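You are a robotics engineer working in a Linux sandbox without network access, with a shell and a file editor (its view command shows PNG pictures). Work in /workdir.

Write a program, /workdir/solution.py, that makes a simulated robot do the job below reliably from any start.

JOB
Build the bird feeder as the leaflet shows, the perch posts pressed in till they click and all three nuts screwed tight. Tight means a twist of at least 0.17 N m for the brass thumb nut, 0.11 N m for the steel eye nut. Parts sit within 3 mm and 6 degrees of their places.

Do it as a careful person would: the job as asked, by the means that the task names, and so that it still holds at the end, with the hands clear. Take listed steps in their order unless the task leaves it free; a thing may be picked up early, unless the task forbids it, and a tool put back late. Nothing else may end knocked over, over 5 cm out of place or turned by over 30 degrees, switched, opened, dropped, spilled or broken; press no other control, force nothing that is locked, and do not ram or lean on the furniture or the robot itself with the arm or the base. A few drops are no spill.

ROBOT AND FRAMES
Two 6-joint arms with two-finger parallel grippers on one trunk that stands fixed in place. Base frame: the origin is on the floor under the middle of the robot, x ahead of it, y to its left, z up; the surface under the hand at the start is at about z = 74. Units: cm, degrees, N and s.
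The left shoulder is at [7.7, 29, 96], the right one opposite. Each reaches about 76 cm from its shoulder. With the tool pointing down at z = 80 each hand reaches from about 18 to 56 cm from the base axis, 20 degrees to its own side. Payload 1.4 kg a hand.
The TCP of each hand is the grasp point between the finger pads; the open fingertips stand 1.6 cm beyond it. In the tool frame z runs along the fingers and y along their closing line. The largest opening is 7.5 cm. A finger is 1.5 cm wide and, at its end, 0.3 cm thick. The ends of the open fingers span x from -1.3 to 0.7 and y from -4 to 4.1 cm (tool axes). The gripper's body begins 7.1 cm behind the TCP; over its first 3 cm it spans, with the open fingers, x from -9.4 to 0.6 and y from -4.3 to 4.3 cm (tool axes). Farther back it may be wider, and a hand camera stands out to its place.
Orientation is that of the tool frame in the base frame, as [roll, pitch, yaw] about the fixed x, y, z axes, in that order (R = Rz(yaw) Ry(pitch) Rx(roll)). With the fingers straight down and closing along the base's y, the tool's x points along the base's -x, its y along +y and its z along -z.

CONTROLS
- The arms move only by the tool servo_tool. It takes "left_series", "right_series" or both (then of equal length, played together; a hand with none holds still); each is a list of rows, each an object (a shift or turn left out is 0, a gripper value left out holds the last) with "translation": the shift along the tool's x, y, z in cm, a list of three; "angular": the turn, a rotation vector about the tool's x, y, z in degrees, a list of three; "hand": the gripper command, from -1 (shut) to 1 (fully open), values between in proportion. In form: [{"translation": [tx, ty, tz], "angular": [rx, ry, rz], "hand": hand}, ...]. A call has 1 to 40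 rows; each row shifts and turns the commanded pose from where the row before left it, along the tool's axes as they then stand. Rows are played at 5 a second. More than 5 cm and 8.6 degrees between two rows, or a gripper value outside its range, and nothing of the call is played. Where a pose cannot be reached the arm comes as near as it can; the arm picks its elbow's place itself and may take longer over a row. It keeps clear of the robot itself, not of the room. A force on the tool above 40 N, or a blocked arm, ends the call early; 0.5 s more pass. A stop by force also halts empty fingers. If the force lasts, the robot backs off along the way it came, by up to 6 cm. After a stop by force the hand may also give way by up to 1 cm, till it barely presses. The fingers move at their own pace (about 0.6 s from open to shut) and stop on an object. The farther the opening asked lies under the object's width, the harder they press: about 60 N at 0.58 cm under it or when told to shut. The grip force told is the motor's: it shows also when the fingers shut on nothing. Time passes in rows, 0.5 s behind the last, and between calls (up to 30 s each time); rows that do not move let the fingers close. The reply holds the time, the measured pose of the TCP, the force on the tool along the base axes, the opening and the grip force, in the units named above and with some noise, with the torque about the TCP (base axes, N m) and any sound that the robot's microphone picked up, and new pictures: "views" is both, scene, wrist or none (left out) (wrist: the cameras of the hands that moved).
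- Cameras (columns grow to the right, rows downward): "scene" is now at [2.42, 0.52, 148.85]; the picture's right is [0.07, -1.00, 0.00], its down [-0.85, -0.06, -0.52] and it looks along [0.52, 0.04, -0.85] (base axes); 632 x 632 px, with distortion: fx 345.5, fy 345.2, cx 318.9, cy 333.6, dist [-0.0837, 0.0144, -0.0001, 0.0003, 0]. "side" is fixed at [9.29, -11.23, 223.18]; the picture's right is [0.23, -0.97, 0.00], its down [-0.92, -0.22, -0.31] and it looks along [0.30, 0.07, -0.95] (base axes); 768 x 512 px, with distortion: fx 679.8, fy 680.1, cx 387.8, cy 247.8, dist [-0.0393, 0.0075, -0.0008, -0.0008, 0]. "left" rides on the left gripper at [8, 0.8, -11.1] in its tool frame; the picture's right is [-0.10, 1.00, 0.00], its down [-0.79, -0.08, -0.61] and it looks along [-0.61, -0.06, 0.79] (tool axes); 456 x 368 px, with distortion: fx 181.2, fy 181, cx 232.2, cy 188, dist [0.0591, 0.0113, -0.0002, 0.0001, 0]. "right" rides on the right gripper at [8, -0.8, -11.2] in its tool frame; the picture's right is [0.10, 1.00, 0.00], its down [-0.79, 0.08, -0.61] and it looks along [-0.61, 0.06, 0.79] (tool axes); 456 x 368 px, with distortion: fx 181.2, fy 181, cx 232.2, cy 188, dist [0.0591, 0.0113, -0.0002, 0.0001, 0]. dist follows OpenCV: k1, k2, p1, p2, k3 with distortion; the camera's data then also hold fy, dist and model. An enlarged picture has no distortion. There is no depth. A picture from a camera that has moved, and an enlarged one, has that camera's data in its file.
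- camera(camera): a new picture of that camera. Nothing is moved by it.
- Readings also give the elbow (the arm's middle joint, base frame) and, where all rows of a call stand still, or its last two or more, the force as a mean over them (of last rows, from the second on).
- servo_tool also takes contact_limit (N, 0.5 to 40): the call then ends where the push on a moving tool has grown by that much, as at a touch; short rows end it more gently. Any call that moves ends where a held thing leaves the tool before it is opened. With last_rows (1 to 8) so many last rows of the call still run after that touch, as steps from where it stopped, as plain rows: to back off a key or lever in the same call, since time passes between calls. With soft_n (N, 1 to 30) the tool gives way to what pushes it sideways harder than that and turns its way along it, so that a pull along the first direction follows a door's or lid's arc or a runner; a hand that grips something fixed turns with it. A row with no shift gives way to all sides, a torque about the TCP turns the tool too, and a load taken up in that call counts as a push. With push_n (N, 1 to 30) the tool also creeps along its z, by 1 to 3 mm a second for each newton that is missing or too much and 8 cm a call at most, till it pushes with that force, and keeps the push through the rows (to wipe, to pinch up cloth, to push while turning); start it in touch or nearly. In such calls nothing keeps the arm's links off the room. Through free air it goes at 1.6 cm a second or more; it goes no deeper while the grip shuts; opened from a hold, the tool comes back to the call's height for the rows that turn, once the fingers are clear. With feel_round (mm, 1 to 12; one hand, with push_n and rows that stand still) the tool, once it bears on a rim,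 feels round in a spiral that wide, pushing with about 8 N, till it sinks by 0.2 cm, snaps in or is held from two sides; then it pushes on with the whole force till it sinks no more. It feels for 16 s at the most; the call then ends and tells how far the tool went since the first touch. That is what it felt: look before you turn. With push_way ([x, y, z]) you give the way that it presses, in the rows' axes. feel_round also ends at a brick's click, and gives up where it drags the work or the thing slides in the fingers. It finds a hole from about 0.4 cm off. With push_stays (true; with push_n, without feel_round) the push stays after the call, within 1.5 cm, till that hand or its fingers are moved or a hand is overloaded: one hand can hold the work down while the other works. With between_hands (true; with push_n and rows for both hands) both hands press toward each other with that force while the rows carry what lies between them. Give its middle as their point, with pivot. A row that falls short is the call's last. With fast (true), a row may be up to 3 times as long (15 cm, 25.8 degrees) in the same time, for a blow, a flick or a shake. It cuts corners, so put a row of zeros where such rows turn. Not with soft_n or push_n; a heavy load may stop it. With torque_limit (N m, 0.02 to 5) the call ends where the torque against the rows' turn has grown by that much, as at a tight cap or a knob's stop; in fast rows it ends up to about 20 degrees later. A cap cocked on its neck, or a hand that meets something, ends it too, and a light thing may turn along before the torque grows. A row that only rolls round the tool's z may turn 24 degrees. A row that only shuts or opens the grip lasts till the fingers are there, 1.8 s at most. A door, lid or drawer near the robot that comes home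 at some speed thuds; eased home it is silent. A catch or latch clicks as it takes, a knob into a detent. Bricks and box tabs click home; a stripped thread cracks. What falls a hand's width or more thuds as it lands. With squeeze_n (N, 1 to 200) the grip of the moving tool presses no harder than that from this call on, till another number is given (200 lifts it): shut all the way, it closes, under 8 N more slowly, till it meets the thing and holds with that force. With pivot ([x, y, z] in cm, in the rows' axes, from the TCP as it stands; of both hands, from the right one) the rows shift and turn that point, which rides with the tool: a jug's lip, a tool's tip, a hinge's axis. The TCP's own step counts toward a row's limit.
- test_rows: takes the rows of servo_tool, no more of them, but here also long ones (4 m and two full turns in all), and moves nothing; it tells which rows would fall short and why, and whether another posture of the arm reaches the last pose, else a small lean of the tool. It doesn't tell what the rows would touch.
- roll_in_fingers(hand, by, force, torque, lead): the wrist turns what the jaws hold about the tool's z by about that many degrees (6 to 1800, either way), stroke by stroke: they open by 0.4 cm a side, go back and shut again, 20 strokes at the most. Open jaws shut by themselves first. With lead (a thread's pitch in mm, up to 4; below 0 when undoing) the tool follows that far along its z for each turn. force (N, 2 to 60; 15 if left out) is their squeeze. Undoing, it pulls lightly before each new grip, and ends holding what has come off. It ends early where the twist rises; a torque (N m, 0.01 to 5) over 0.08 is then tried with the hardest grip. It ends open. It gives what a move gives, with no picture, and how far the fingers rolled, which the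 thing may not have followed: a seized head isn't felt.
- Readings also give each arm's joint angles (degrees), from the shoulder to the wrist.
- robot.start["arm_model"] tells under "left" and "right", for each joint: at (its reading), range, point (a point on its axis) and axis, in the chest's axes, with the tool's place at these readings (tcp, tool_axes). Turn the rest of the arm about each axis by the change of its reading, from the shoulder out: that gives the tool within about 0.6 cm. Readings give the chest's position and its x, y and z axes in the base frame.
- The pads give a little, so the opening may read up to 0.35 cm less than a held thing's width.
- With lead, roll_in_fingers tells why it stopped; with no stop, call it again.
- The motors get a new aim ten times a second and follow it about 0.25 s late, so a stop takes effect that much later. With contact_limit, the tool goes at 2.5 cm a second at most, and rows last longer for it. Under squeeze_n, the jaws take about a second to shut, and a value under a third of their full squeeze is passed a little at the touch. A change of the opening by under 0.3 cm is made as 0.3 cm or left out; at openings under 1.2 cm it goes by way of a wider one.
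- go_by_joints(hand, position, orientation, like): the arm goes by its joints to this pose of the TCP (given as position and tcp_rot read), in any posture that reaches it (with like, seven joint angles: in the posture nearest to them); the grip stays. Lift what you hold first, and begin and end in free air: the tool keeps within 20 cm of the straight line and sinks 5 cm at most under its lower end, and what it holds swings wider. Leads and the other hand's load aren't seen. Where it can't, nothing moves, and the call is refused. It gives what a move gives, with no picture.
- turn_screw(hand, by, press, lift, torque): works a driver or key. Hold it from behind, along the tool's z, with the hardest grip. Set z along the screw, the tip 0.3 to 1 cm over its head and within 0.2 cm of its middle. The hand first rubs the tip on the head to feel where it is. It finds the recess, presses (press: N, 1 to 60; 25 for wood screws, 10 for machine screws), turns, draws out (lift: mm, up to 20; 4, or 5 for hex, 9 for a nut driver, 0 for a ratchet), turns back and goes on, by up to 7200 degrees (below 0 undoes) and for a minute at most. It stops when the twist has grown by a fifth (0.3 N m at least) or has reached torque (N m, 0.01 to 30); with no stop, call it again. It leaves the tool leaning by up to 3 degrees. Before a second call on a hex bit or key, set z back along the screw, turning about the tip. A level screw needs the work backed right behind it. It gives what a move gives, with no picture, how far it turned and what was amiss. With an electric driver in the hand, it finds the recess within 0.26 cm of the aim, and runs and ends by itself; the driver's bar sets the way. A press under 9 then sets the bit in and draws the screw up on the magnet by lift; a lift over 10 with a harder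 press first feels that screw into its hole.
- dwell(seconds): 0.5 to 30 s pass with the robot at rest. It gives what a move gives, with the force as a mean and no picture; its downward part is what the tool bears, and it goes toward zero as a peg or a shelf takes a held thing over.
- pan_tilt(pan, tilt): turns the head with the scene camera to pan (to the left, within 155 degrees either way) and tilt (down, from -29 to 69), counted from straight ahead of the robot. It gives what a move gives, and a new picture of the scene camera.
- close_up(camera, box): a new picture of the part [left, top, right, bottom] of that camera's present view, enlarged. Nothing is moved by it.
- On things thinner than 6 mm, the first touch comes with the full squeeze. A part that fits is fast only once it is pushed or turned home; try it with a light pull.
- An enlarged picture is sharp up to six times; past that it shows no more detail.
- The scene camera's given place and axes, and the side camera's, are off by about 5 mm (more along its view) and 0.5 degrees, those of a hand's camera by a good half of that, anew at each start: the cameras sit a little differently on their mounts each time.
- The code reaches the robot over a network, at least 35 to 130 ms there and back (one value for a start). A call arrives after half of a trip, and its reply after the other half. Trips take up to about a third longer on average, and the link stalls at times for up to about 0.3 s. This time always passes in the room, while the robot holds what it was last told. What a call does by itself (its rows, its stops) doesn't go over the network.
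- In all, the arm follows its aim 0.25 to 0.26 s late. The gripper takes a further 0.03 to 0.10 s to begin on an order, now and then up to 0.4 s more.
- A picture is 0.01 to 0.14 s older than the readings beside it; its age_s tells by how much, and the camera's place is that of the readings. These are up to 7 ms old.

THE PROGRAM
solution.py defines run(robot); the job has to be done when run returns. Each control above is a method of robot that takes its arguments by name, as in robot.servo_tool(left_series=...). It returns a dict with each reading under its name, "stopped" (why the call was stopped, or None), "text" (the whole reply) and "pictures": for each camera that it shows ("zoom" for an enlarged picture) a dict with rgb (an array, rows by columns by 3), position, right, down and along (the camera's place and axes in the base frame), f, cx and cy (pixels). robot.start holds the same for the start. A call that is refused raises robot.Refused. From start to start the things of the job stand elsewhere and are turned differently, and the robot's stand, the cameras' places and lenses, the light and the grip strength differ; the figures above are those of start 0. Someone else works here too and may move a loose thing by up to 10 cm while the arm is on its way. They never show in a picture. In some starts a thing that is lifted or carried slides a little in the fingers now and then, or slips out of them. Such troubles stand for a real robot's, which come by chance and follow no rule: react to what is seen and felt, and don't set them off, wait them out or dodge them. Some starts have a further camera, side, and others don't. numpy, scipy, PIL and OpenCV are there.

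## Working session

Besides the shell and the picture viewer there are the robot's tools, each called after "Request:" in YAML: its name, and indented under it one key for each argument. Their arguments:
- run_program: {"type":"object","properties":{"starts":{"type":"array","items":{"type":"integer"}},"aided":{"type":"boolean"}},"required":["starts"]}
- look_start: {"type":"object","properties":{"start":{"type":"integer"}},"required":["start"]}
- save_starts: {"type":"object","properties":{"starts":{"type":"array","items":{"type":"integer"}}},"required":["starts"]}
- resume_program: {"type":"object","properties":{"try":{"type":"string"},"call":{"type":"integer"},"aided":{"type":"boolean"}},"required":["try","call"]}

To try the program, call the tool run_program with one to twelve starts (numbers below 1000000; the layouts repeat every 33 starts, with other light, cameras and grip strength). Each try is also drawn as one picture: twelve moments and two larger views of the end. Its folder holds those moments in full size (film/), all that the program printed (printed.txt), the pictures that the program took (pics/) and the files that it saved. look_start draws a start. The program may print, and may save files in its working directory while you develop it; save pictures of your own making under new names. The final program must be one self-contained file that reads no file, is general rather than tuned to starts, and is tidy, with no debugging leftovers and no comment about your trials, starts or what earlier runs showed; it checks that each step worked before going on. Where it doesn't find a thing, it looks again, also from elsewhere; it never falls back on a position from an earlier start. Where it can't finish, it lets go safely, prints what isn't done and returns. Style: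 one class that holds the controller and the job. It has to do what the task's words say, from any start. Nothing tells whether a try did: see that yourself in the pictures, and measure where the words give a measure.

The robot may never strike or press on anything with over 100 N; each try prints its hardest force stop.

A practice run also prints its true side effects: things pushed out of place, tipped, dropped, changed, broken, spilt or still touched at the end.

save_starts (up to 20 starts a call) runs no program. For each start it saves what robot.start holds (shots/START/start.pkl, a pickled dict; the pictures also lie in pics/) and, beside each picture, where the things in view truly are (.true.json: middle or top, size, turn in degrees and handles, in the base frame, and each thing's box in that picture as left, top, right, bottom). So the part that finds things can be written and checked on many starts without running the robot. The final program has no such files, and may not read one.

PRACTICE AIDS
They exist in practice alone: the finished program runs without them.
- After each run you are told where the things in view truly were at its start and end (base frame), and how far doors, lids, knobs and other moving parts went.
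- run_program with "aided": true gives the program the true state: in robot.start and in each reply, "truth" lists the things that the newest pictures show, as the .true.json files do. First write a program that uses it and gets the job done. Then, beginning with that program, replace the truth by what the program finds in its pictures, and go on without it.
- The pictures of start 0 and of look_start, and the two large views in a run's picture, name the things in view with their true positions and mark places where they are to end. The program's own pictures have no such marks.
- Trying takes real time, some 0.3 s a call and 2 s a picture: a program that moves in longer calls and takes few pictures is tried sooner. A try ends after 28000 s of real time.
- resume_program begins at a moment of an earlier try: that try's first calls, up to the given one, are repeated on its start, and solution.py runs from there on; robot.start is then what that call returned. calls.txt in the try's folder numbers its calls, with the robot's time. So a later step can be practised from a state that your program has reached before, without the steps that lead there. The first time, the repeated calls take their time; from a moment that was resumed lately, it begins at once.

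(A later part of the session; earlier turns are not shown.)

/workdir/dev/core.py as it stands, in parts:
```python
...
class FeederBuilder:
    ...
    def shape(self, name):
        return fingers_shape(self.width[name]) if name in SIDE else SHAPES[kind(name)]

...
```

```bash
cd /workdir; cat src/10_shapes.py src/15_gripper.py; cat dev/rig.py tools/mk.py tools/last.sh tools/pics.py
```

```text
# ---------------------------------------------------------------- shapes
# A shape has edges, which pictures are fitted to, and convex solids, which hide and block things.
# An edge sample is: point, tangent, the normals of its two faces, and a radius if it is instead
# the axis of a round body, whose outline then lies that far to one side.

def circle(radius, centre=(0, 0), corners=24):
    a = np.arange(corners) * 2 * np.pi / corners
    return np.c_[np.cos(a), np.sin(a)] * radius + centre


def rectangle(a, b, radius=0.0, centre=(0, 0)):
    corners = []
    for k, (sx, sy) in enumerate(((1, 1), (-1, 1), (-1, -1), (1, -1))):
        for t in (90 * k + np.linspace(0, 90, 4 if radius else 1)) * DEG:
            corners.append([sx * (a - radius) + radius * np.cos(t), sy * (b - radius) + radius * np.sin(t)])
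    return np.array(corners) + centre


def extrude(outline, low, high):
    return np.array([[*p, z] for p in outline for z in (low, high)], float)


def box(x, y, z):
    return np.array(list(itertools.product(x, y, z)), float)


def hull(points, count=14):
    """The main planes round some points, as rows (outward normal, offset)."""
    H = ConvexHull(points)
    a, b, c = points[H.simplices.T]
    planes = []
    for e in H.equations[np.argsort(-np.linalg.norm(np.cross(b - a, c - a), axis=1))]:
        if not any(e[:3] @ p[:3] > 0.97 for p in planes):
            planes.append(np.r_[e[:3], -(points @ e[:3]).max()])
    return np.array((planes + [planes[0]] * count)[:count])


def moved_solids(T, solids, grow=0.0):
    normals = solids[..., :3] @ T[:3, :3].T
    return np.concatenate([normals, (solids[..., 3] - normals @ T[:3, 3] - grow)[..., None]], -1)


def line(a, b, face1, face2, gap, radius=0.0):
    a, b = np.asarray(a, float), np.asarray(b, float)
    n = max(1, int(round(np.linalg.norm(b - a) / gap)))
    return [np.r_[a + (b - a) * t, unit(b - a), unit(face1), unit(face2), radius] for t in (np.arange(n) + 0.5) / n]


def rim(outline, z, gap, up=1, hole=False):
    """The edge round a top face (a bottom face with up = -1) or round a hole in it."""
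    return [e for a, b in zip(outline, np.roll(outline, -1, 0))
            for e in line([*a, z], [*b, z], up * UP, np.array([b[1] - a[1], a[0] - b[0], 0]) * (-1 if hole else 1), gap)]


def prism(outline, low, high, gap, bottom=True):
    outline = np.asarray(outline, float)
    sides = np.roll(outline, -1, 0) - outline
    faces = unit(np.c_[sides[:, 1], -sides[:, 0], np.zeros(len(sides))])
    edges = rim(outline, high, gap) + (rim(outline, low, gap, -1) if bottom else [])
    for k, p in enumerate(outline):
        if faces[k] @ faces[k - 1] < 0.85:
            edges += line([*p, low], [*p, high], faces[k - 1], faces[k], gap)
    return edges


def tube(a, b, radius, gap):
    return line(a, b, np.zeros(3), np.zeros(3), gap, radius) + line(a, b, np.zeros(3), np.zeros(3), gap, -radius)


def moved_edges(T, edges):
    E = np.array(edges)
    return list(np.c_[apply(T, E[:, :3]), (E[:, 3:12].reshape(-1, 3) @ T[:3, :3].T).reshape(-1, 9), E[:, 12]])


def make_shape(edges, solids, colour=None, shrink=0.06):
    """Solids are given by their corners; they hide their own edges only from `shrink` inside on."""
    solids = [np.asarray(s, float) for s in solids]
    edges = np.array(edges)
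    corners = np.vstack(solids)
    return dict(edges=edges, solids=np.array([hull(s) for s in solids]), pieces=solids, corners=corners, colour=colour,
                shrink=shrink, middle=(corners.min(0) + corners.max(0)) / 2, size=np.ptp(corners, axis=0),
                bounds=np.array([box(*zip(s.min(0), s.max(0))) for s in solids]))


ALONG_X = frame([[0, 0, 1], [1, 0, 0], [0, 1, 0]], np.zeros(3))   # turns a y-z profile into a bar along x


def floor_shape(top=1.7, rod=7.4):
    z = top - 0.07
    edges = prism(rectangle(15, 9.5, 1.2), 0, top, 0.5) + rim(rectangle(5.81, 2.08), z, 0.5, hole=True)
    for s in (1, -1):
        for hole in (rectangle(5.81, 2.12, 0, (0, 4.9 * s)), rectangle(0.98, 4.57, 0, (rod * s, 0)),
                     circle(2.18, (11.8 * s, 0)), circle(0.52, (10 * s, 8.2), 12), circle(0.52, (10 * s, -8.2), 12)):
            edges += rim(hole, z, 0.5, hole=True)
    return make_shape(edges, [extrude(rectangle(15, 9.5, 1.2), 0, top)], 'wood', 0.15)


def pan_shape(a=5.7, b=1.98, high=1.8, corner=0.42):
    walls = [box((-a, a), (s * b, s * (b - 0.1)), (0, high)) for s in (1, -1)]
    walls += [box((s * a, s * (a - 0.1)), (-b, b), (0, high)) for s in (1, -1)]
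    return make_shape(prism(rectangle(a, b, corner), 0, high, 0.3),
                      walls + [box((-a, a), (-b, b), (0, 0.12))], 'steel', 0.03)


def wedge_shape(a=5.7, b=1.97, side=1.74, high=3.6):
    profile = [(-b, 0), (b, 0), (b, side), (0, high), (-b, side)]
    return make_shape(moved_edges(ALONG_X, prism(profile, -a, a, 0.3)),
                      [apply(ALONG_X, extrude(profile, -a, a))], 'pale')


def lathe(profile, gap, corners):
    """Edges of a round body from its profile (radius, z), which runs upward with the body on its left."""
    profile, edges = np.array(profile, float), []
    sides = unit(np.diff(profile, axis=0))
    faces = sides[:, ::-1] * [1, -1]
    for (r, low), (R, high) in zip(profile[:-1], profile[1:]):
        if r == R:
            edges += tube((0, 0, low), (0, 0, high), r, gap)
    for (r, z), before, after in zip(profile[1:-1], faces[:-1], faces[1:]):
        if before[0] * after[1] - before[1] * after[0] > 0.6:
            edges += [np.r_[r * c, z, -c[1], c[0], 0, before[0] * c, before[1], after[0] * c, after[1], 0]
                      for c in circle(1, corners=corners)]
    return edges


def drums(*pieces):
    return [extrude(circle(r, corners=12), low, high) for r, low, high in pieces]


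def post_shape(foot=0.495, body=0.797, pin=0.395, low=0.76, high=2.77, top=4.05, bevel=0.06):
    profile = [(0, 0), (foot - bevel, 0), (foot, bevel), (foot, low), (body, low), (body, high), (pin, high),
               (pin, top - bevel), (pin - bevel, top), (0, top)]
    return make_shape(lathe(profile, 0.12, 20), drums((foot, 0, low), (body, low, high), (pin, high, top)), 'green')


def rod_shape(radius=0.3, thread=14.97, top=16.9, bevel=0.11):
    profile = [(0, thread), (radius, thread), (radius, top - bevel), (radius - bevel, top), (0, top)]
    return make_shape(lathe(profile, 0.08, 12), drums((radius, 1.7, top)), 'steel', 0.08)


def cup_shape(foot=2.06, outer=2.41, inner=2.1, low=1.0, ledge=1.7, high=3.0):
    edges = lathe([(0, 0), (foot, 0), (foot, low), (outer, ledge), (outer, high), (0, high)], 0.15, 48)
    return make_shape(edges + rim(circle(inner, corners=36), high, 1, hole=True),
                      drums((foot, 0, ledge), (outer, ledge, high)), 'blue', 0.1)


def thumb_shape(hub=0.9, outer=1.23, low=0.48, high=1.38, hole=0.33):
    edges = lathe([(0, 0), (hub, 0), (hub, low), (outer, low), (outer, high), (0, high)], 0.15, 36)
    return make_shape(edges + rim(circle(hole, corners=16), high, 1, hole=True),
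                      drums((hub, 0, low), (outer, low, high)), 'brass')


def eye_shape(collar=1.0, high=1.11, centre=2.69, ring=1.28, wire=0.33, hole=0.33):
    points = np.insert(circle(ring, (0, centre)), 1, 0, 1)
    edges = lathe([(0, 0), (collar, 0), (collar, high), (0, high)], 0.15, 28) + rim(circle(hole, corners=10), 0, 1, -1, True)
    for a, b in zip(points, np.roll(points, -1, 0)):
        edges += tube(a, b, wire, 1)
    ball = wire * np.vstack([np.eye(3), -np.eye(3), unit(box((-1, 1), (-1, 1), (-1, 1)))])
    solids = [np.vstack([points[k] + ball, points[(k + 3) % 24] + ball]) for k in range(0, 24, 3)]
    return make_shape(edges, solids + drums((collar, 0, high)), 'steel', 0.1)


def strip_shape(a, b, high, corner, holes, radius, colour, stud=None, sunk=0.07):
    """A flat bar with holes along it and perhaps a stud (radius, top) in its middle."""
    edges, solids = prism(rectangle(a, b, corner), 0, high, 0.3), [extrude(rectangle(a, b, corner), 0, high)]
    for x in holes:
        edges += rim(circle(radius, (x, 0), 16), high - sunk, 0.2, hole=True)
    if stud:
        edges += tube((0, 0, high), (0, 0, stud[1]), stud[0], 0.2)
        solids.append(extrude(circle(stud[0], corners=8), high, stud[1]))
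    return make_shape(edges, solids, colour, 0.1)


def rail_shape(a=11.3, b=0.9, high=0.97, corner=0.4, hole=10.0, radius=0.45):
    return strip_shape(a, b, high, corner, (hole, -hole), radius, 'pale')


def bar_shape(a=9.0, b=0.99, high=0.79, corner=0.4, hole=7.4, radius=0.365, stud=0.29, top=1.6):
    return strip_shape(a, b, high, corner, (hole, -hole), radius, 'steel', (stud, top))


def holder_shape(a=8.0, b=1.7, high=1.38, corner=0.4, pitch=4.2, radius=0.585):
    return strip_shape(a, b, high, corner, pitch * np.array([-1.5, -0.5, 0.5, 1.5]), radius, 'drab')


def end_shape(a=0.895, b=4.47, eave=10.42, high=12.5, ridge=1.18, groove=3.39, wide=0.21, stop=3.0, bore=0.355):
    """Its two grooves face +x."""
    profile = [(-b, 0), (b, 0), (b, eave), (ridge, high), (-ridge, high), (-b, eave)]
    edges = moved_edges(ALONG_X, prism(profile, -a, a, 0.4)) + rim(circle(bore, corners=12), high - 0.05, 0.2, hole=True)
    for y, s in itertools.product((groove, -groove), (1, -1)):
        edges += line((a, y + s * wide, stop), (a, y + s * wide, eave + 0.6), (1, 0, 0), (0, -s, 0), 0.4)
    return make_shape(edges, [apply(ALONG_X, extrude(profile, -a, a))], 'wood', 0.1)


def pane_shape(a=6.9, b=0.15, high=7.6):
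    return make_shape(prism(rectangle(a, b), 0, high, 0.3), [box((-a, a), (-b, b), (0, high))], 'glass', 0.04)


def roof_shape(a=10.5, b=7.2, ridge=1.2, top=5.5, under=3.7, thick=0.79, hole=7.4, radius=0.36):
    beam = [(-ridge, under), (ridge, under), (ridge, top), (-ridge, top)]
    slope = np.array([(ridge, under), (b, 0), (b, thick), (ridge, under + thick)])
    edges, solids = prism(beam, -a, a, 0.4), [extrude(beam, -a, a)]
    for profile in (slope, slope[::-1] * [-1, 1]):
        edges += prism(profile, -a, a, 0.5)
        solids.append(extrude(profile, -a, a))
    edges = moved_edges(ALONG_X, edges)
    for x in (hole, -hole):
        edges += rim(circle(radius, (x, 0), 16), top - 0.05, 0.2, hole=True)
    return make_shape(edges, [apply(ALONG_X, s) for s in solids], 'green', 0.08)


def rack_shape(a=12.46, b=5.41, high=1.98, corner=0.58):
    return make_shape(prism(rectangle(a, b, corner), 0, high, 0.4), [extrude(rectangle(a, b, corner), 0, high)], 'drab')



def leaflet_shape(a=21.1, slant=30.3, lean=32):
    """The leaflet on its stand; it faces -x and its lower edge lies on the y axis."""
    sheet = turn(1, lean) @ ALONG_X
    edges = rim(rectangle(a, slant / 2, 0, (0, slant / 2)), 0, 0.6, -1)
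    corners = apply(sheet, box((-a, a), (0, slant), (0,)))
    return make_shape(moved_edges(sheet, edges), [np.vstack([corners, corners * [1, 1, 0]])], 'paper', 0.3)


SHAPES = dict(floor=floor_shape(), pan=pan_shape(), wedge=wedge_shape(), post=post_shape(), rail=rail_shape(),
              cup=cup_shape(), end=end_shape(), pane=pane_shape(), roof=roof_shape(), bar=bar_shape(),
              thumb=thumb_shape(), eye=eye_shape(), rack=rack_shape(), holder=holder_shape(), leaflet=leaflet_shape(),
              rod=rod_shape())
ROUND = ('post', 'cup', 'thumb', 'rod')
NUTS = ('thumb', 'eye')
for _kind, _shape in SHAPES.items():
    _shape['headings'] = 1 if _kind in ROUND else dict(end=360, leaflet=70).get(_kind, 180)

# The ways in which a kind can rest, as turns about its x and y; the first is how it is laid out.
RESTS = dict(pan=[(0, 0), (180, 0), (90, 0)], wedge=[(0, 0), (137, 0), (90, 0)], post=[(90, 0), (0, 0), (180, 0)],
             rail=[(0, 0), (90, 0)], cup=[(0, 0), (180, 0), (90, 0)], pane=[(0, 0), (90, 0)],
             end=[(0, 0), (0, 90), (0, -90), (90, 0)], roof=[(0, 0), (142, 0)], bar=[(0, 0), (131, 0), (90, 0)],
             thumb=[(0, 0), (180, 0), (90, 0)], eye=[(101, 0), (0, 0)])

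# Mean and spread of each material's tones, counted from the table's.
COLOURS = dict(wood=((-0.15, 0.85, 0.0), (0.45, 0.25, 0.11)), pale=((0.05, 0.36, 0.05), (0.45, 0.16, 0.08)),
               brass=((0.1, 0.9, 0.28), (0.5, 0.35, 0.13)), drab=((-0.35, 0.2, 0.0), (0.5, 0.12, 0.06)),
               green=((-0.4, -0.1, 0.48), (0.45, 0.16, 0.2)), blue=((-0.5, -0.9, 0.0), (0.5, 0.35, 0.15)),
               glass=((0.0, -0.22, 0.07), (0.4, 0.14, 0.07)), steel=((0.15, -0.1, 0.0), (0.6, 0.13, 0.07)),
               paper=((0.2, -0.05, 0.0), (0.4, 0.15, 0.08)))


def kind(name):
    return name.split()[0]


def rests(name):
    """The poses of a thing that rests on z = 0 with its middle over the origin."""
    shape, poses = SHAPES[kind(name)], []
    for roll, pitch in RESTS.get(kind(name), [(0, 0)]):
        T = turn(1, pitch) @ turn(0, roll) @ shift(*-shape['middle'])
        poses.append(shift(0, 0, -apply(T, shape['corners'])[:, 2].min()) @ T)
    return poses

# The finger's section, from its tip up: z, the x of its slanted edge, and its thickness.
FINGER = np.array([(1.6, -0.8, 0.29), (0.0, -2.0, 0.58), (-1.05, -2.9, 0.76), (-4.3, -5.8, 2.17), (-6.3, -7.0, 2.7)])
FINGER_FRONT = 0.6
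SIGHT = unit([-8, 0, 12])   # from the hand's camera to the fingertips
FINGER_CORNERS = np.array([(x, y, z) for z, back, thick in FINGER for x in (FINGER_FRONT, back) for y in (0, thick)])
FINGER_SOLIDS = {s: np.array([hull(np.array([(x, s * y, z) for z, back, thick in FINGER[k:k + 3]
                                             for x in (FINGER_FRONT, back) for y in (0, thick)])) for k in (0, 2)])
                 for s in (1, -1)}


def fingers_shape(width=7.5):
    """The outline of the fingers as the hand's camera sees it."""
    edges = []
    for s in (1, -1):
        pad = np.array([(0.5, 0, 1.6), (-0.75, 0, 1.55), (-3.28, 0, -2)]) + [0, s * width / 2, 0]
        back = np.array([(0.6, 0.29, 1.5), (0.57, 0.76, -1.05), (0.53, 2.17, -4.3)]) * [1, s, 1] + [0, s * width / 2, 0]
        for k in (0, 1):
            edges += line(pad[k], pad[k + 1], (0, -s, 0), (-k, 0.3 * s, 1), 0.15)
            edges += line(back[k], back[k + 1], (1, 0, 0), (-1, 0.3 * s, 0), 0.2)
        edges += line((0.6, s * (width / 2 + 0.06), 1.6), (0.6, s * (width / 2 + 0.22), 1.6), (1, 0, 0), UP, 0.04)
    return make_shape(edges, [box((-9.4, 0.6), (-4.3, 4.3), (-8.7, -7.1))])


def gripper_solids(width):
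    """Fingers and their carriage in the tool frame, for what they hide."""
    reach = max(4.4, width / 2 + 2.7)
    return np.concatenate([moved_solids(shift(0, s * width / 2, 0), FINGER_SOLIDS[s]) for s in (1, -1)]
                          + [[hull(box((-9.4, 0.7), (-reach, reach), (-8.8, -6.1)))]])


def finger_balls():
    """Both shut fingers as balls (x, y, z, radius) in the tool frame."""
    balls = []
    for z in (1.45, 0.9, 0.3, -0.4, -1.2, -2.1, -3.1, -4.2, -5.3):
        back, thick = (np.interp(-z, -FINGER[:, 0], FINGER[:, k]) for k in (1, 2))
        r = thick / 2
        for x in np.linspace(FINGER_FRONT - r, back + r, 3 + (z < 0) + (z < -1)):
            balls += [(x, s * r, z, r) for s in (1, -1)]
    return np.array(balls)


FINGER_BALLS = finger_balls()
CARRIAGE_BALLS = np.array([(x, y, -7.4, 1.2) for x in np.linspace(-8.3, -0.5, 6) for y in np.linspace(-3.2, 3.2, 6)])
MOTOR_BALLS = {hand: np.array([(-4.4, 0, z, 3.0) for z in (-10.5, -12.5, -14.5)] + [(-7.5, y, -10.0, 1.3) for y in (-0.7, 0.7)]
                              + [(x, s * 0.065 * (x + 4.4), -12.3, 0.55) for x in np.arange(-1, 8, 0.9)]
                              + [(8.65, s * 0.85, -11.9, 1.55)]) for hand, s in SIDE.items()}


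def carried(T, balls, sideways=None):
    """Where some balls are at each of many poses, perhaps shifted along the poses' y."""
    P = balls[:, :3] @ T[:, :3, :3].transpose(0, 2, 1) + T[:, None, :3, 3]
    return P if sideways is None else P + sideways[..., None] * T[:, None, :3, 1]


ARM_BALLS = {2: np.array([(0, 0, 0, 5.0)] + [(-6, 0, z, 4.2) for z in (5, 10, 15, 20)]),
             3: np.array([(0, 0, 0, 4.6), (-3.5, 0, 3, 3.8), (-5.5, 0, 7.4, 3.8), (-2, 0, 7.4, 3.8), (0.5, 0, 7.4, 3.4)]),
             1: np.array([(0, 0, z, 4.6) for z in (15, 20)])}

ARM_SOLIDS = {1: np.array([hull(box((-5, 5), (-5.5, 5.5), (-5, 32)))]),
              2: np.array([hull(box((-10.5, 4), (-5, 5), (-5, 29)))]),
              3: np.array([hull(box((-9.5, 4.5), (-4.5, 4.5), (-4.5, 11.5)))]),
              6: np.array([hull(box((-8.8, -1), (-3.4, 3.4), (-15, -8))), hull(box((-1, 10.3), (-2.2, 2.2), (-13.6, -10.3)))])}
PLATE = box((-20, 16.2), (-45, 45), (79.5, 86.2))    # the arms' mounting plate
PLATE_SOLID = np.array([hull(PLATE)])

ROBOT_BOXES = [PLATE + [0.6, 0, 0], box((-20, 6), (-9, 9), (86, 160))] + [box((0, 12), (24 * s, 36 * s), (86, 101)) for s in (1, -1)]
ROBOT_BOXES += [box((-50, 120), (68 * s, 90 * s), (0, 200)) for s in (1, -1)]    # the arms stay over the table
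ARM_BOXES = [(1, box((-5, 5), (-5.5, 5.5), (-5, 32))), (2, box((-10.5, 4), (-5, 5), (-5, 29))),
             (3, box((-9.5, 4.5), (-4.5, 4.5), (-4.5, 11.5))), (6, box((-9.5, 10.3), (-6.5, 6.5), (-15, 1.6)))]
SWEEP = np.array([0.8, 0.8, 0.6, 0.4, 0.3, 0.2])   # cm that a degree of each joint moves the hand, at most


def gaps(P, radii, obstacles):
    """For each row of ball centres, the least gap (up to 3 cm) to the table and to some obstacles."""
    least = np.minimum((P[..., 2] - radii).min(1) - TABLE, 3)
    low, high = (P - radii[:, None]).min(1) - 3, (P + radii[:, None]).max(1) + 3
    for a, b, planes, name in obstacles:
        rows = np.flatnonzero((low < b).all(1) & (high > a).all(1))
        if len(rows):
            near = np.maximum(a - P[rows], P[rows] - b).max(2) - radii
            i, j = np.nonzero(near < least[rows, None])
            depth = (P[rows[i], j] @ planes[:, :3].T + planes[:, 3]).max(1) - radii[j]
            np.minimum.at(least, rows[i], np.maximum(depth, near[i, j]))
    return least


def branch(node):
    while node:
        yield node[0]
        node = node[1]


def shortened(path, is_free, rng):
    """Cuts corners off a path wherever the cut is free."""
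    for _ in range(14):
        if len(path) > 2:
            i, j = sorted(rng.choice(len(path) - 1, 2, replace=False))
            a, b = (path[k] + (path[k + 1] - path[k]) * rng.random() for k in (i, j))
            if is_free(a, b):
                path = path[:i + 1] + [a, b] + path[j + 1:]
    for i in range(len(path) - 2, 0, -1):
        if is_free(path[i - 1], path[i + 1]):
            del path[i]
    return path
"""dev wrapper: logging, pictures, snapshots for resume"""
from core import *
import core,sys,pickle,time,os,traceback,glob
from show import overlay
np.set_printoptions(suppress=True,linewidth=200,precision=2)
class Proxy:
    def __init__(s,robot,n=0): s.r=robot; s.n=n; s.start=robot.start; s.Refused=robot.Refused; s.t=robot.start['t']; s.log=open('moves.txt','w',buffering=1); s.w={}; s.w0=time.time()
    def __getattr__(s,k):
        def f(**a):
            w=time.time(); out=getattr(s.r,k)(**a); w=time.time()-w; s.w[k]=s.w.get(k,0)+w; s.n+=1; s.t=out.get('t',s.t)
            if k not in('close_up','test_rows'):
                hs=[h for h in SIDE if h+'_series' in a or a.get('hand')==h]
                s.log.write('%d %.1f (%.1f) %s %s rows%s %s\n'%(s.n,s.t,w,k,{x:v for x,v in a.items() if 'series' not in x},[len(a.get(h+'_series',[])) for h in hs],' '.join('%s p%s F%s M%s w%s f%s'%(h[0],out[h+'_position'],out[h+'_force'],out[h+'_ft_torque'],out[h+'_width'],out[h+'_finger_force']) for h in hs))+''.join('    '+l+'\n' for l in said(out)))
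            return out
        return f
def said(r): return [l for l in r['text'].split('\n') if l and not l.startswith(('left_','right_','chest','head','t:')) and 'joints allow' not in l and 'stops so far' not in l]
class Dev(FeederBuilder):
    k=0; keep=True
    def note(s,*w):
        if w[0]=='fit':
            _,n,p,f=w; s.k+=1
            print('   [%d] %s %s s%.2f n%d part%.2f moved%.2f odd%.0f'%(s.k,p['camera'],n,f['score'],f['count'],f['part'],f['moved'],f.get('odd',0)))
            if s.keep:
                im=p.get('im'); p['im']=overlay(p,s.shape(n),f['pose'],s.screens(p,n),1.5,(255,0,255) if f['score']>0.38 else (255,0,0),im); p.setdefault('k',s.k)
                cv2.imwrite('f%04d.jpg'%p['k'],p['im'][...,::-1])
                if n in s.things and (s.parent[n] in SIDE or s.keep=='all'): pickle.dump(dict(pic={k:p[k] for k in('rgb','f','cx','cy','camera')},view=s.pose(s.eye(p['camera'])),poses={m:s.pose(m) for m in s.things+list(SIDE)},width=dict(s.width),name=n),open('f%04d.pkl'%p['k'],'wb'))
        elif w[0]=='snap': s.snap(*w[1:])
        elif w[0]=='survey':
            M=w[1]; im=M['rgb'].copy(); view=inv(s.pose('scene'))
            for n in s.things: overlay(M,s.shape(n),view@s.pose(n),s.screens(M,n),1,im=im)
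            cv2.imwrite('survey%d.jpg'%s.robot.n,cv2.resize(im[im.shape[0]//4:im.shape[0]*4//5],None,fx=.6,fy=.6,interpolation=cv2.INTER_AREA)[...,::-1]); print('missing',[n for n in THINGS if n not in s.things])
        else: print('#%d %.0fs'%(s.robot.n,s.robot.t),*[said({'text':x}) if isinstance(x,str) and '\n' in x else x for x in w])
    def snap(s,tag=''):
        d={k:v for k,v in s.__dict__.items() if k!='robot'}
        d['lens']={c:{k:v for k,v in p.items() if k in('rgb','f','cx','cy','dist')} for c,p in s.lens.items()}; d['reply']={k:v for k,v in s.reply.items() if k!='pictures'}
        pickle.dump(d,open('snap%04d.pkl'%s.robot.n,'wb')); print('SNAP',s.robot.n,tag,'t=%.0f wall %.0f cpu %.0f'%(s.robot.t,time.time()-s.robot.w0,time.process_time()),{k:int(v) for k,v in s.robot.w.items()})
def boot(robot,snap=None):
    sys.stdout=open('out.txt','w',buffering=1)
    if snap is None: return Dev(Proxy(robot))
    b=Dev.__new__(Dev); b.__dict__.update(pickle.load(open(snap,'rb'))); b.robot=Proxy(robot,int(snap[-8:-4])); b.__dict__.setdefault('adrift',set()); return b
def say(m): return None if m is None else 'MOVE %s %s %s cost %.1f w%.1f tilt %.0f slant %.0f to %s grasp at %s'%(m['name'],m['hand'],'fit' if m['goal']['fits'] else 'table',m['cost'],m['width'],180-tilt(m['target']@m['grasp']),apart(m['grasp'],m['reach'])[1],m['target'][:3,3],m['grasp'][:3,3])
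#!/usr/bin/env python3
"""mk.py RUN CALL 'body' -> writes a dev solution.py"""
import sys,subprocess,textwrap
snap='' if sys.argv[1]=='-' else ",'/workdir/runs/%s/snap%04d.pkl'"%(sys.argv[1],int(sys.argv[2]))
open('/workdir/solution.py','w').write('''import sys; sys.path.insert(0,'/workdir/dev')
from rig import *
def run(robot):
    b=boot(robot%s)
    def do(*names):
        for n in names:
            while n not in b.seat:
                m=b.plan(n); print(say(m)); b.carry_out(m); b.snap(n)
    try:
%s
    except Exception: print(traceback.format_exc())
'''%(snap,textwrap.indent(sys.argv[3],' '*8)))
subprocess.run(['python3','/workdir/tools/build.py'],cwd='/workdir')
#!/bin/bash
# prints the log of the newest run (without fit lines unless $1=all)
d=$(ls -d /workdir/runs/*_start* | tail -1); echo $d
if [ "$1" = all ]; then cat $d/out.txt; else grep -v '^   \[' $d/out.txt | grep -v confirm; fi
#!/usr/bin/env python3
"""pics.py [RUN] k1 k2 ... | a-b  -> tmp/a.jpg of the fit overlays"""
import sys,glob,os,cv2; sys.path.insert(0,'/workdir/dev')
from show import sheet
a=sys.argv[1:]; d=sorted(glob.glob('/workdir/runs/*_start*'))[-1]
if '_' in a[0]: d='/workdir/runs/'+a.pop(0)
fs=sorted(glob.glob(d+'/f0*.jpg')+glob.glob(d+'/f1*.jpg')+glob.glob(d+'/f2*.jpg')); out=[]
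for x in a:
    lo,hi=(map(int,x.split('-')) if '-' in x else (int(x),int(x)))
    out+=[f for f in fs if lo<=int(f[-8:-4])<=hi]
n=len(out); cols=1 if n==1 else 2 if n<=4 else 3 if n<=9 else 4 if n<=16 else 5
w={1:800,2:600,3:450,4:360,5:300}[cols]
if os.path.exists('/workdir/tmp/a.jpg'): os.remove('/workdir/tmp/a.jpg')
sheet([cv2.imread(f)[...,::-1] for f in out],'/workdir/tmp/a.jpg',cols,(w,int(w*.8)),[f[-8:-4] for f in out])
```

```bash
cd /workdir; cat solution.py; ls tmp/*.py | tr '\n' ' '; ls runs; cat tmp/ld.py tmp/plan1.py; sed -n 1,200p src/20_fit.py | grep -n "def \|\"\"\"" ; grep -n "def \|\"\"\"" src/25_find.py
```

```text
import sys; sys.path.insert(0,'/workdir/dev')
from rig import *
def run(robot):
    b=boot(robot,'/workdir/runs/023_start18/snap0388.pkl')
    def do(*names):
        for n in names:
            while n not in b.seat:
                m=b.plan(n); print(say(m)); b.carry_out(m); b.snap(n)
    try:

        name='thumb 1'; hand='right'; rise=0.84
        place=b.nearest_alike(name,min(b.free_places(name),key=lambda T:apart(b.pose('floor')@T,b.pose(name))[0]),inv(b.pose('floor'))@b.pose(name))
        def st(tag):
            r=b.reply; print('#%d %.0fs'%(b.robot.n,b.robot.t),tag,'off',b.offsets(name,place).ravel(),'tilt %.1f'%tilt(b.pose(name)),'tool',(inv(b.pose('floor')@place)@b.pose(hand))[:3,3],'F',r[hand+'_force'],'Mz',r[hand+'_ft_torque'][2],'w',r[hand+'_width'],'q6 %.0f'%b.angles[hand][5],'floor',b.pose('floor')[:2,3],'%.1f'%heading(b.pose('floor')[:2,0]),said(r))
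        def at(a,z): return b.pose('floor')@place@shift(0,0,z)@turn(2,a)@G0
        G0=turn(2,heading((inv(b.pose('floor')@place)@b.pose(hand))[:2,0])+180)@turn(1,180)@shift(0.1,0,0)
        A=np.arange(-270,271,5); ok=[a for a in A if joint_room(b.angles_for(hand,at(a,2.6)))>4]
        lo=hi=0
        while lo-5 in ok: lo-=5
        while hi+5 in ok: hi+=5
        print(lo,hi)
        def roll(a0,a1,z0,z1,per,**o):
            n=int(np.ceil(abs(a1-a0)/per)); return b.play({hand:[b.commanded(hand,at(a,z)) for a,z in zip(np.linspace(a0,a1,n+1)[1:],np.linspace(z0,z1,n+1)[1:])]},**o)
        b.glide(hand,at(0,3.3)); roll(0,hi,3.3,3.3,8)
        b.sight(hand,name,place); b.home_in(hand,lambda:at(hi,3.0),0.07); st('aim')
        b.slide(hand,-0.55*UP,0.15); b.sight(hand,name,place); st('pushed')
        z=(inv(b.pose('floor')@place)@b.pose(hand))[2,3]-0.15
        for k in range(16):
            per=[8,15,15,25,25,25,15,15][min(k,7)]
            if k: b.grip(hand,0,15); st('shut')
            tr=roll(hi,lo,z,z-0.05,per,torque_limit=0.15,**(dict(fast=True) if per>8.5 else {})); st('turned %d'%per)
            if tr: break
            if k==0: b.enter(name,shift(0,0,0.55)@place,spread(0.05,1),'floor')
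            b.grip(hand,3.3); st('open')
            roll(lo,hi,z,z,25,fast=True)
            b.loosen(name,spread((0.02,0.02,0.08),0.3)); b.sight(hand,name,place); st('back')
            z=b.offsets(name,place)[0,2]+2.1
            b.home_in(hand,lambda:at(hi,z),0.15,1)
        b.snap('stopped')
        b.play({hand:[b.command[hand]]*3}); st('still')
        for k in range(3):
            b.grip(hand,0,45); st('shut')
            tr=b.play({hand:[b.command[hand]@turn(2,3*i) for i in range(1,9)]},torque_limit=0.25); st('tighten')
            b.play({hand:[b.command[hand]]*3}); st('still')
        b.grip(hand,3.3); b.sight(hand,name,place); st('open')

    except Exception: print(traceback.format_exc())
tmp/cal.py tmp/cal2.py tmp/cal3.py tmp/data1.py tmp/det1.py tmp/det2.py tmp/det3.py tmp/far.py tmp/fitd.py tmp/ld.py tmp/plan1.py tmp/plan2.py tmp/t.py 002_start0
003_start0
004_start0
005_start0
005_start1
005_start2
005_start3
005_start4
005_start5
005_start6
005_start7
005_start8
005_start9
006_start0
007_start1
007_start10
007_start3
007_start4
008_start1
009_start1
010_start8
011_start8
012_start1
012_start8
013_start8
014_start8
015_start8
016_start8
017_start8
018_start8
019_start8
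020_start8
021_start8
022_start10
022_start11
022_start18
022_start8
023_start18
024_start18
025_start18
import sys,pickle,time; sys.path.insert(0,'/workdir/dev')
from rig import *
class NoRobot:
    n=0;t=0
def ld(f):
    b=Dev.__new__(Dev); b.__dict__.update(pickle.load(open('/workdir/runs/'+f,'rb'))); b.robot=NoRobot(); return b
import sys; sys.argv=[sys.argv[0],'q']+sys.argv[1:]; exec(open('/workdir/tmp/det2.py').read().split('ims=[]')[0])
import os
ORDER=['wedge','pan','pan']+['post']*4+['rail']*2+['cup']*2+['end']*2+['pane']*2+['roof','bar','thumb','thumb','eye']
def load(st):
    f=f'/workdir/tmp/state{st}.pkl'
    R=Fake(st); b=FeederBuilder(R)
    if os.path.exists(f): b.__dict__.update(pickle.load(open(f,'rb'))); return b
    b.lens['scene']=R.p; b.enter('scene',camera_pose(R.p),spread((.5,.5,.9),.5))
    for h in SIDE: b.angles[h]=np.array([-95.,-25,115,80,90,0])
    M=b.survey(); b.learn_table(M); b.search(M,THINGS)
    pickle.dump({k:b.__dict__[k] for k in ('value','parent','index','cov','things','angles')},open(f,'wb')); return b
if __name__=='__main__':
  for st in map(int,sys.argv[2:]):
    b=load(st); b.seat={}; out=[]; b.table=cv2.convexHull(np.vstack([b.footprint(n,b.pose(n)) for n in b.things]))
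    for i,k in enumerate(ORDER):
        if i==3 or b.pose('floor')[0,3]>50: b.value['floor'][0,3]=min(41,b.pose('floor')[0,3])
        names=[n for n in b.things if kind(n)==k and n not in b.seat]
        if not names: continue
        t0=time.time(); n=names[0]; s=k
        for step_ in range(3):
            p=b.plan(n)
            if not p: s+=' NONE%s'%np.round(b.pose(n)[:2,3]); break
            sl=apart(p['reach'],p['grasp'])[1]
            s+=' %s%.1f%s'%(p['hand'][0],p['cost'],'/s%.0f'%sl if sl>1 else '')
            if p['goal']['fits']: break
            b.value[n]=p['target']; b.parent[n]=None; s+='>%s'%np.round(p['target'][:2,3])
        T=p['target'] if p and p['goal']['fits'] else b.pose('floor')@b.free_places(n)[0]
        out.append(s+(' (%.0fs)'%(time.time()-t0) if time.time()-t0>3 else ''))
        b.seat[n]=min(b.free_places(n),key=lambda P:apart(b.pose('floor')@P,T)[0]); b.value[n]=b.seat[n]; b.parent[n]='floor'
    print(st,np.round(b.pose('floor')[:2,3]),' | '.join(out),flush=True)
8:def camera_pose(picture):
13:def pixels(picture, P):
21:def hidden(P, solids):
22:    """Which points have a solid between them and the origin."""
33:def visible_edges(picture, shape, T, others):
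34:    """Edge points in sight, their normals in the picture, which are on the outline, and their rows."""
54:def pixel_rates(picture, T, P):
55:    """How the points' pixels move with the six-vector of the pose."""
64:def tones(picture):
65:    """Log brightness, red against blue, and green against both."""
72:def edge_maps(picture, level):
73:    """Edge strength (0 to 1) for eight directions, in a picture made `level` times smaller."""
83:def rough_poses(picture, shape, T, cov, others, rng):
84:    """The few best poses within the covariance, by an annealed random search."""
115:def sample(image, uv):
120:def edge_peaks(picture, uv, normals, reach):
121:    """Offsets and strengths (0 to 1) of the edges that cross each normal."""
132:def refine_pose(picture, shape, T, expected, cov, others, widths=(4, 2, 1)):
133:    """Draws the edges onto the picture's.  Gives the pose, how well it fits, and what the picture
134:    alone says about it (information matrix and vector)."""
159:def fit_pose(picture, shape, T, cov, others, rng):
5:def endless(picture):
6:    """A picture's camera without the picture's borders."""
10:def mosaic(whole, tiles):
11:    """Pastes enlarged pictures over one that was taken from the same place and shows them all."""
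23:def ground(picture, view, uv, z):
24:    """Where the rays of some pixels meet a level plane; `view` is the camera's pose."""
31:def likeness(relative_tones, colour):
36:def standing_out(picture, scale):
37:    """Where a picture (`scale` pixels to the cm) has sharp edges or is brighter than its surroundings."""
46:def blot(mask, picture, P, value=0, grow=0):
47:    """Paints the outline of some points (camera frame) into a mask."""
54:def patches(mask, join):
55:    """Area and box (left, top, right, bottom) of a mask's patches, the largest first."""
62:def match_shape(picture, view, shape, rest_poses, window, like, free):
63:    """Tries a shape at all headings and places in a window.  Gives (score, pose in the room), the best first."""
71:    def cut(image, outside):
76:    def small(image):
```

View /workdir/start0/pics/000_scene.png

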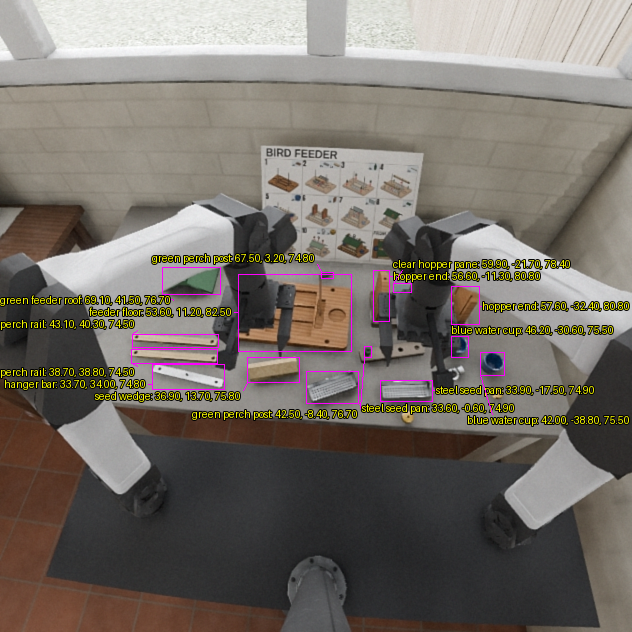

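```bash
cd /workdir; ls runs/022_start*/survey*; python3 -c "
import cv2,glob,numpy as np
fs=sorted(glob.glob('runs/022_start1[08]/survey*.jpg'))
ims=[cv2.imread(f) for f in fs]; print([i.shape for i in ims])
ims=[cv2.resize(i,(1400,int(i.shape[0]*1400/i.shape[1]))) for i in ims]
cv2.imwrite('tmp/a.jpg',np.vstack(ims))"; cat src/20_fit.py | sed -n 80,162p
```

```text
runs/022_start10/survey34.jpg
runs/022_start11/survey34.jpg
runs/022_start18/survey32.jpg
runs/022_start8/survey33.jpg
[(629, 1144, 3), (630, 1145, 3)]
    return picture[level]


def rough_poses(picture, shape, T, cov, others, rng):
    """The few best poses within the covariance, by an annealed random search."""
    P, normals = visible_edges(picture, shape, T, others)[:2]
    if len(P) < 8:
        return [T]
    some = rng.permutation(len(P))[:160]
    P, normals = P[some], normals[some]
    J = pixel_rates(picture, T, P)
    H = np.einsum('nai,naj->ij', J, J) / len(P)
    doubt = np.sqrt(np.trace(H @ cov))
    if doubt < 2:
        return [T]
    uv = pixels(picture, apply(T, P))
    way = np.round(np.arctan2(normals[:, 1], normals[:, 0]) * 8 / np.pi).astype(int) % 8
    prior, best, scatter = np.linalg.inv(cov), np.zeros((1, 6)), 1.5 * cov
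    for level in [n for n in (8, 4, 2) if n < max(doubt / 3, 2.1)]:
        maps = edge_maps(picture, level)
        for narrow in (1.0, 0.6):
            tried = np.repeat(best, 900 // len(best), 0)
            tried = np.vstack([best, tried + rng.multivariate_normal(np.zeros(6), scatter, len(tried), check_valid='ignore')])
            at = ((uv.ravel() + tried @ J.reshape(-1, 6).T).reshape(len(tried), -1, 2) + 0.5) / level
            at = np.clip(at, 0, np.array(maps.shape[:0:-1]) - 1).astype(np.int32)
            score = maps[way, at[..., 1], at[..., 0]].mean(1) - 0.004 * ((tried @ prior) * tried).sum(1)
            best = tried[np.argsort(-score)[:30]]
            scatter = np.linalg.inv(prior + H / (level * narrow) ** 2)
    distinct = []
    for d in best:
        if all((d - e) @ H @ (d - e) > 16 for e in distinct):
            distinct.append(d)
    return [T @ step(d) for d in distinct[:3]] + [T]


def sample(image, uv):
    uv = uv.astype(np.float32)
    return cv2.remap(image, uv[..., 0], uv[..., 1], cv2.INTER_LINEAR, borderMode=cv2.BORDER_REPLICATE)


def edge_peaks(picture, uv, normals, reach):
    """Offsets and strengths (0 to 1) of the edges that cross each normal."""
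    across = normals[:, None] * np.arange(-reach - 2, reach + 3)[:, None]
    along = normals[:, ::-1] * [-1, 1]
    strip = sum(sample(tones(picture), (uv + along * k)[:, None] + across) for k in (-1.5, 0, 1.5)) / 3
    g = np.linalg.norm(strip[:, 2:] - strip[:, :-2], axis=2)
    a, b, c = g[:, :-2], g[:, 1:-1], g[:, 2:]
    peak = (b >= a) & (b > c)
    offsets = np.arange(-reach, reach + 1) + np.where(peak, 0.5 * (a - c) / np.minimum(a - 2 * b + c, -1e-6), 0)
    return offsets, np.where(peak, b * b / (b * b + 0.012), 0)


def refine_pose(picture, shape, T, expected, cov, others, widths=(4, 2, 1)):
    """Draws the edges onto the picture's.  Gives the pose, how well it fits, and what the picture
    alone says about it (information matrix and vector)."""
    prior = np.linalg.inv(cov)
    for width in widths:
        P, normals, outline, _ = visible_edges(picture, shape, T, others)
        if len(P) < 8:
            return dict(pose=T, score=0.0, count=len(P))
        C = apply(T, P)
        J = np.einsum('na,nai->ni', normals, pixel_rates(picture, T, P))
        fuzz = max(1.0, 0.02 * picture['f'] / np.median(C[:, 2]))
        width = max(width, fuzz)
        offsets, strength = edge_peaks(picture, pixels(picture, C), normals, int(3 * width + 1))
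        d, off = np.zeros(6), delta(expected, T)
        for _ in range(6):
            w = strength * np.exp(-0.5 * ((offsets - (J @ d)[:, None]) / width) ** 2)
            total = w.sum(1)
            aim = (w * offsets).sum(1) / (total + 1e-9)
            weight = min(1, 40 / len(P)) / (0.6 * width) ** 2 * total / (total + 0.25)
            H, b = (J.T * weight) @ J, J.T @ (weight * aim)
            d = np.linalg.solve(H + prior, b - prior @ off)
        T = T @ step(d)
    off = delta(expected, T)
    return dict(pose=T, score=w.max(1).mean(), count=len(P), info=H, pull=b - H @ d, odd=off @ prior @ off,
                inside=(pixels(picture, C) - (2 + 4 * fuzz) * normals)[outline | ~outline.any()])


def fit_pose(picture, shape, T, cov, others, rng):
    fits = [refine_pose(picture, shape, start, T, cov, others) for start in rough_poses(picture, shape, T, cov, others, rng)]
    return max(fits, key=lambda f: f['score'] - 0.002 * f.get('odd', 0))
```

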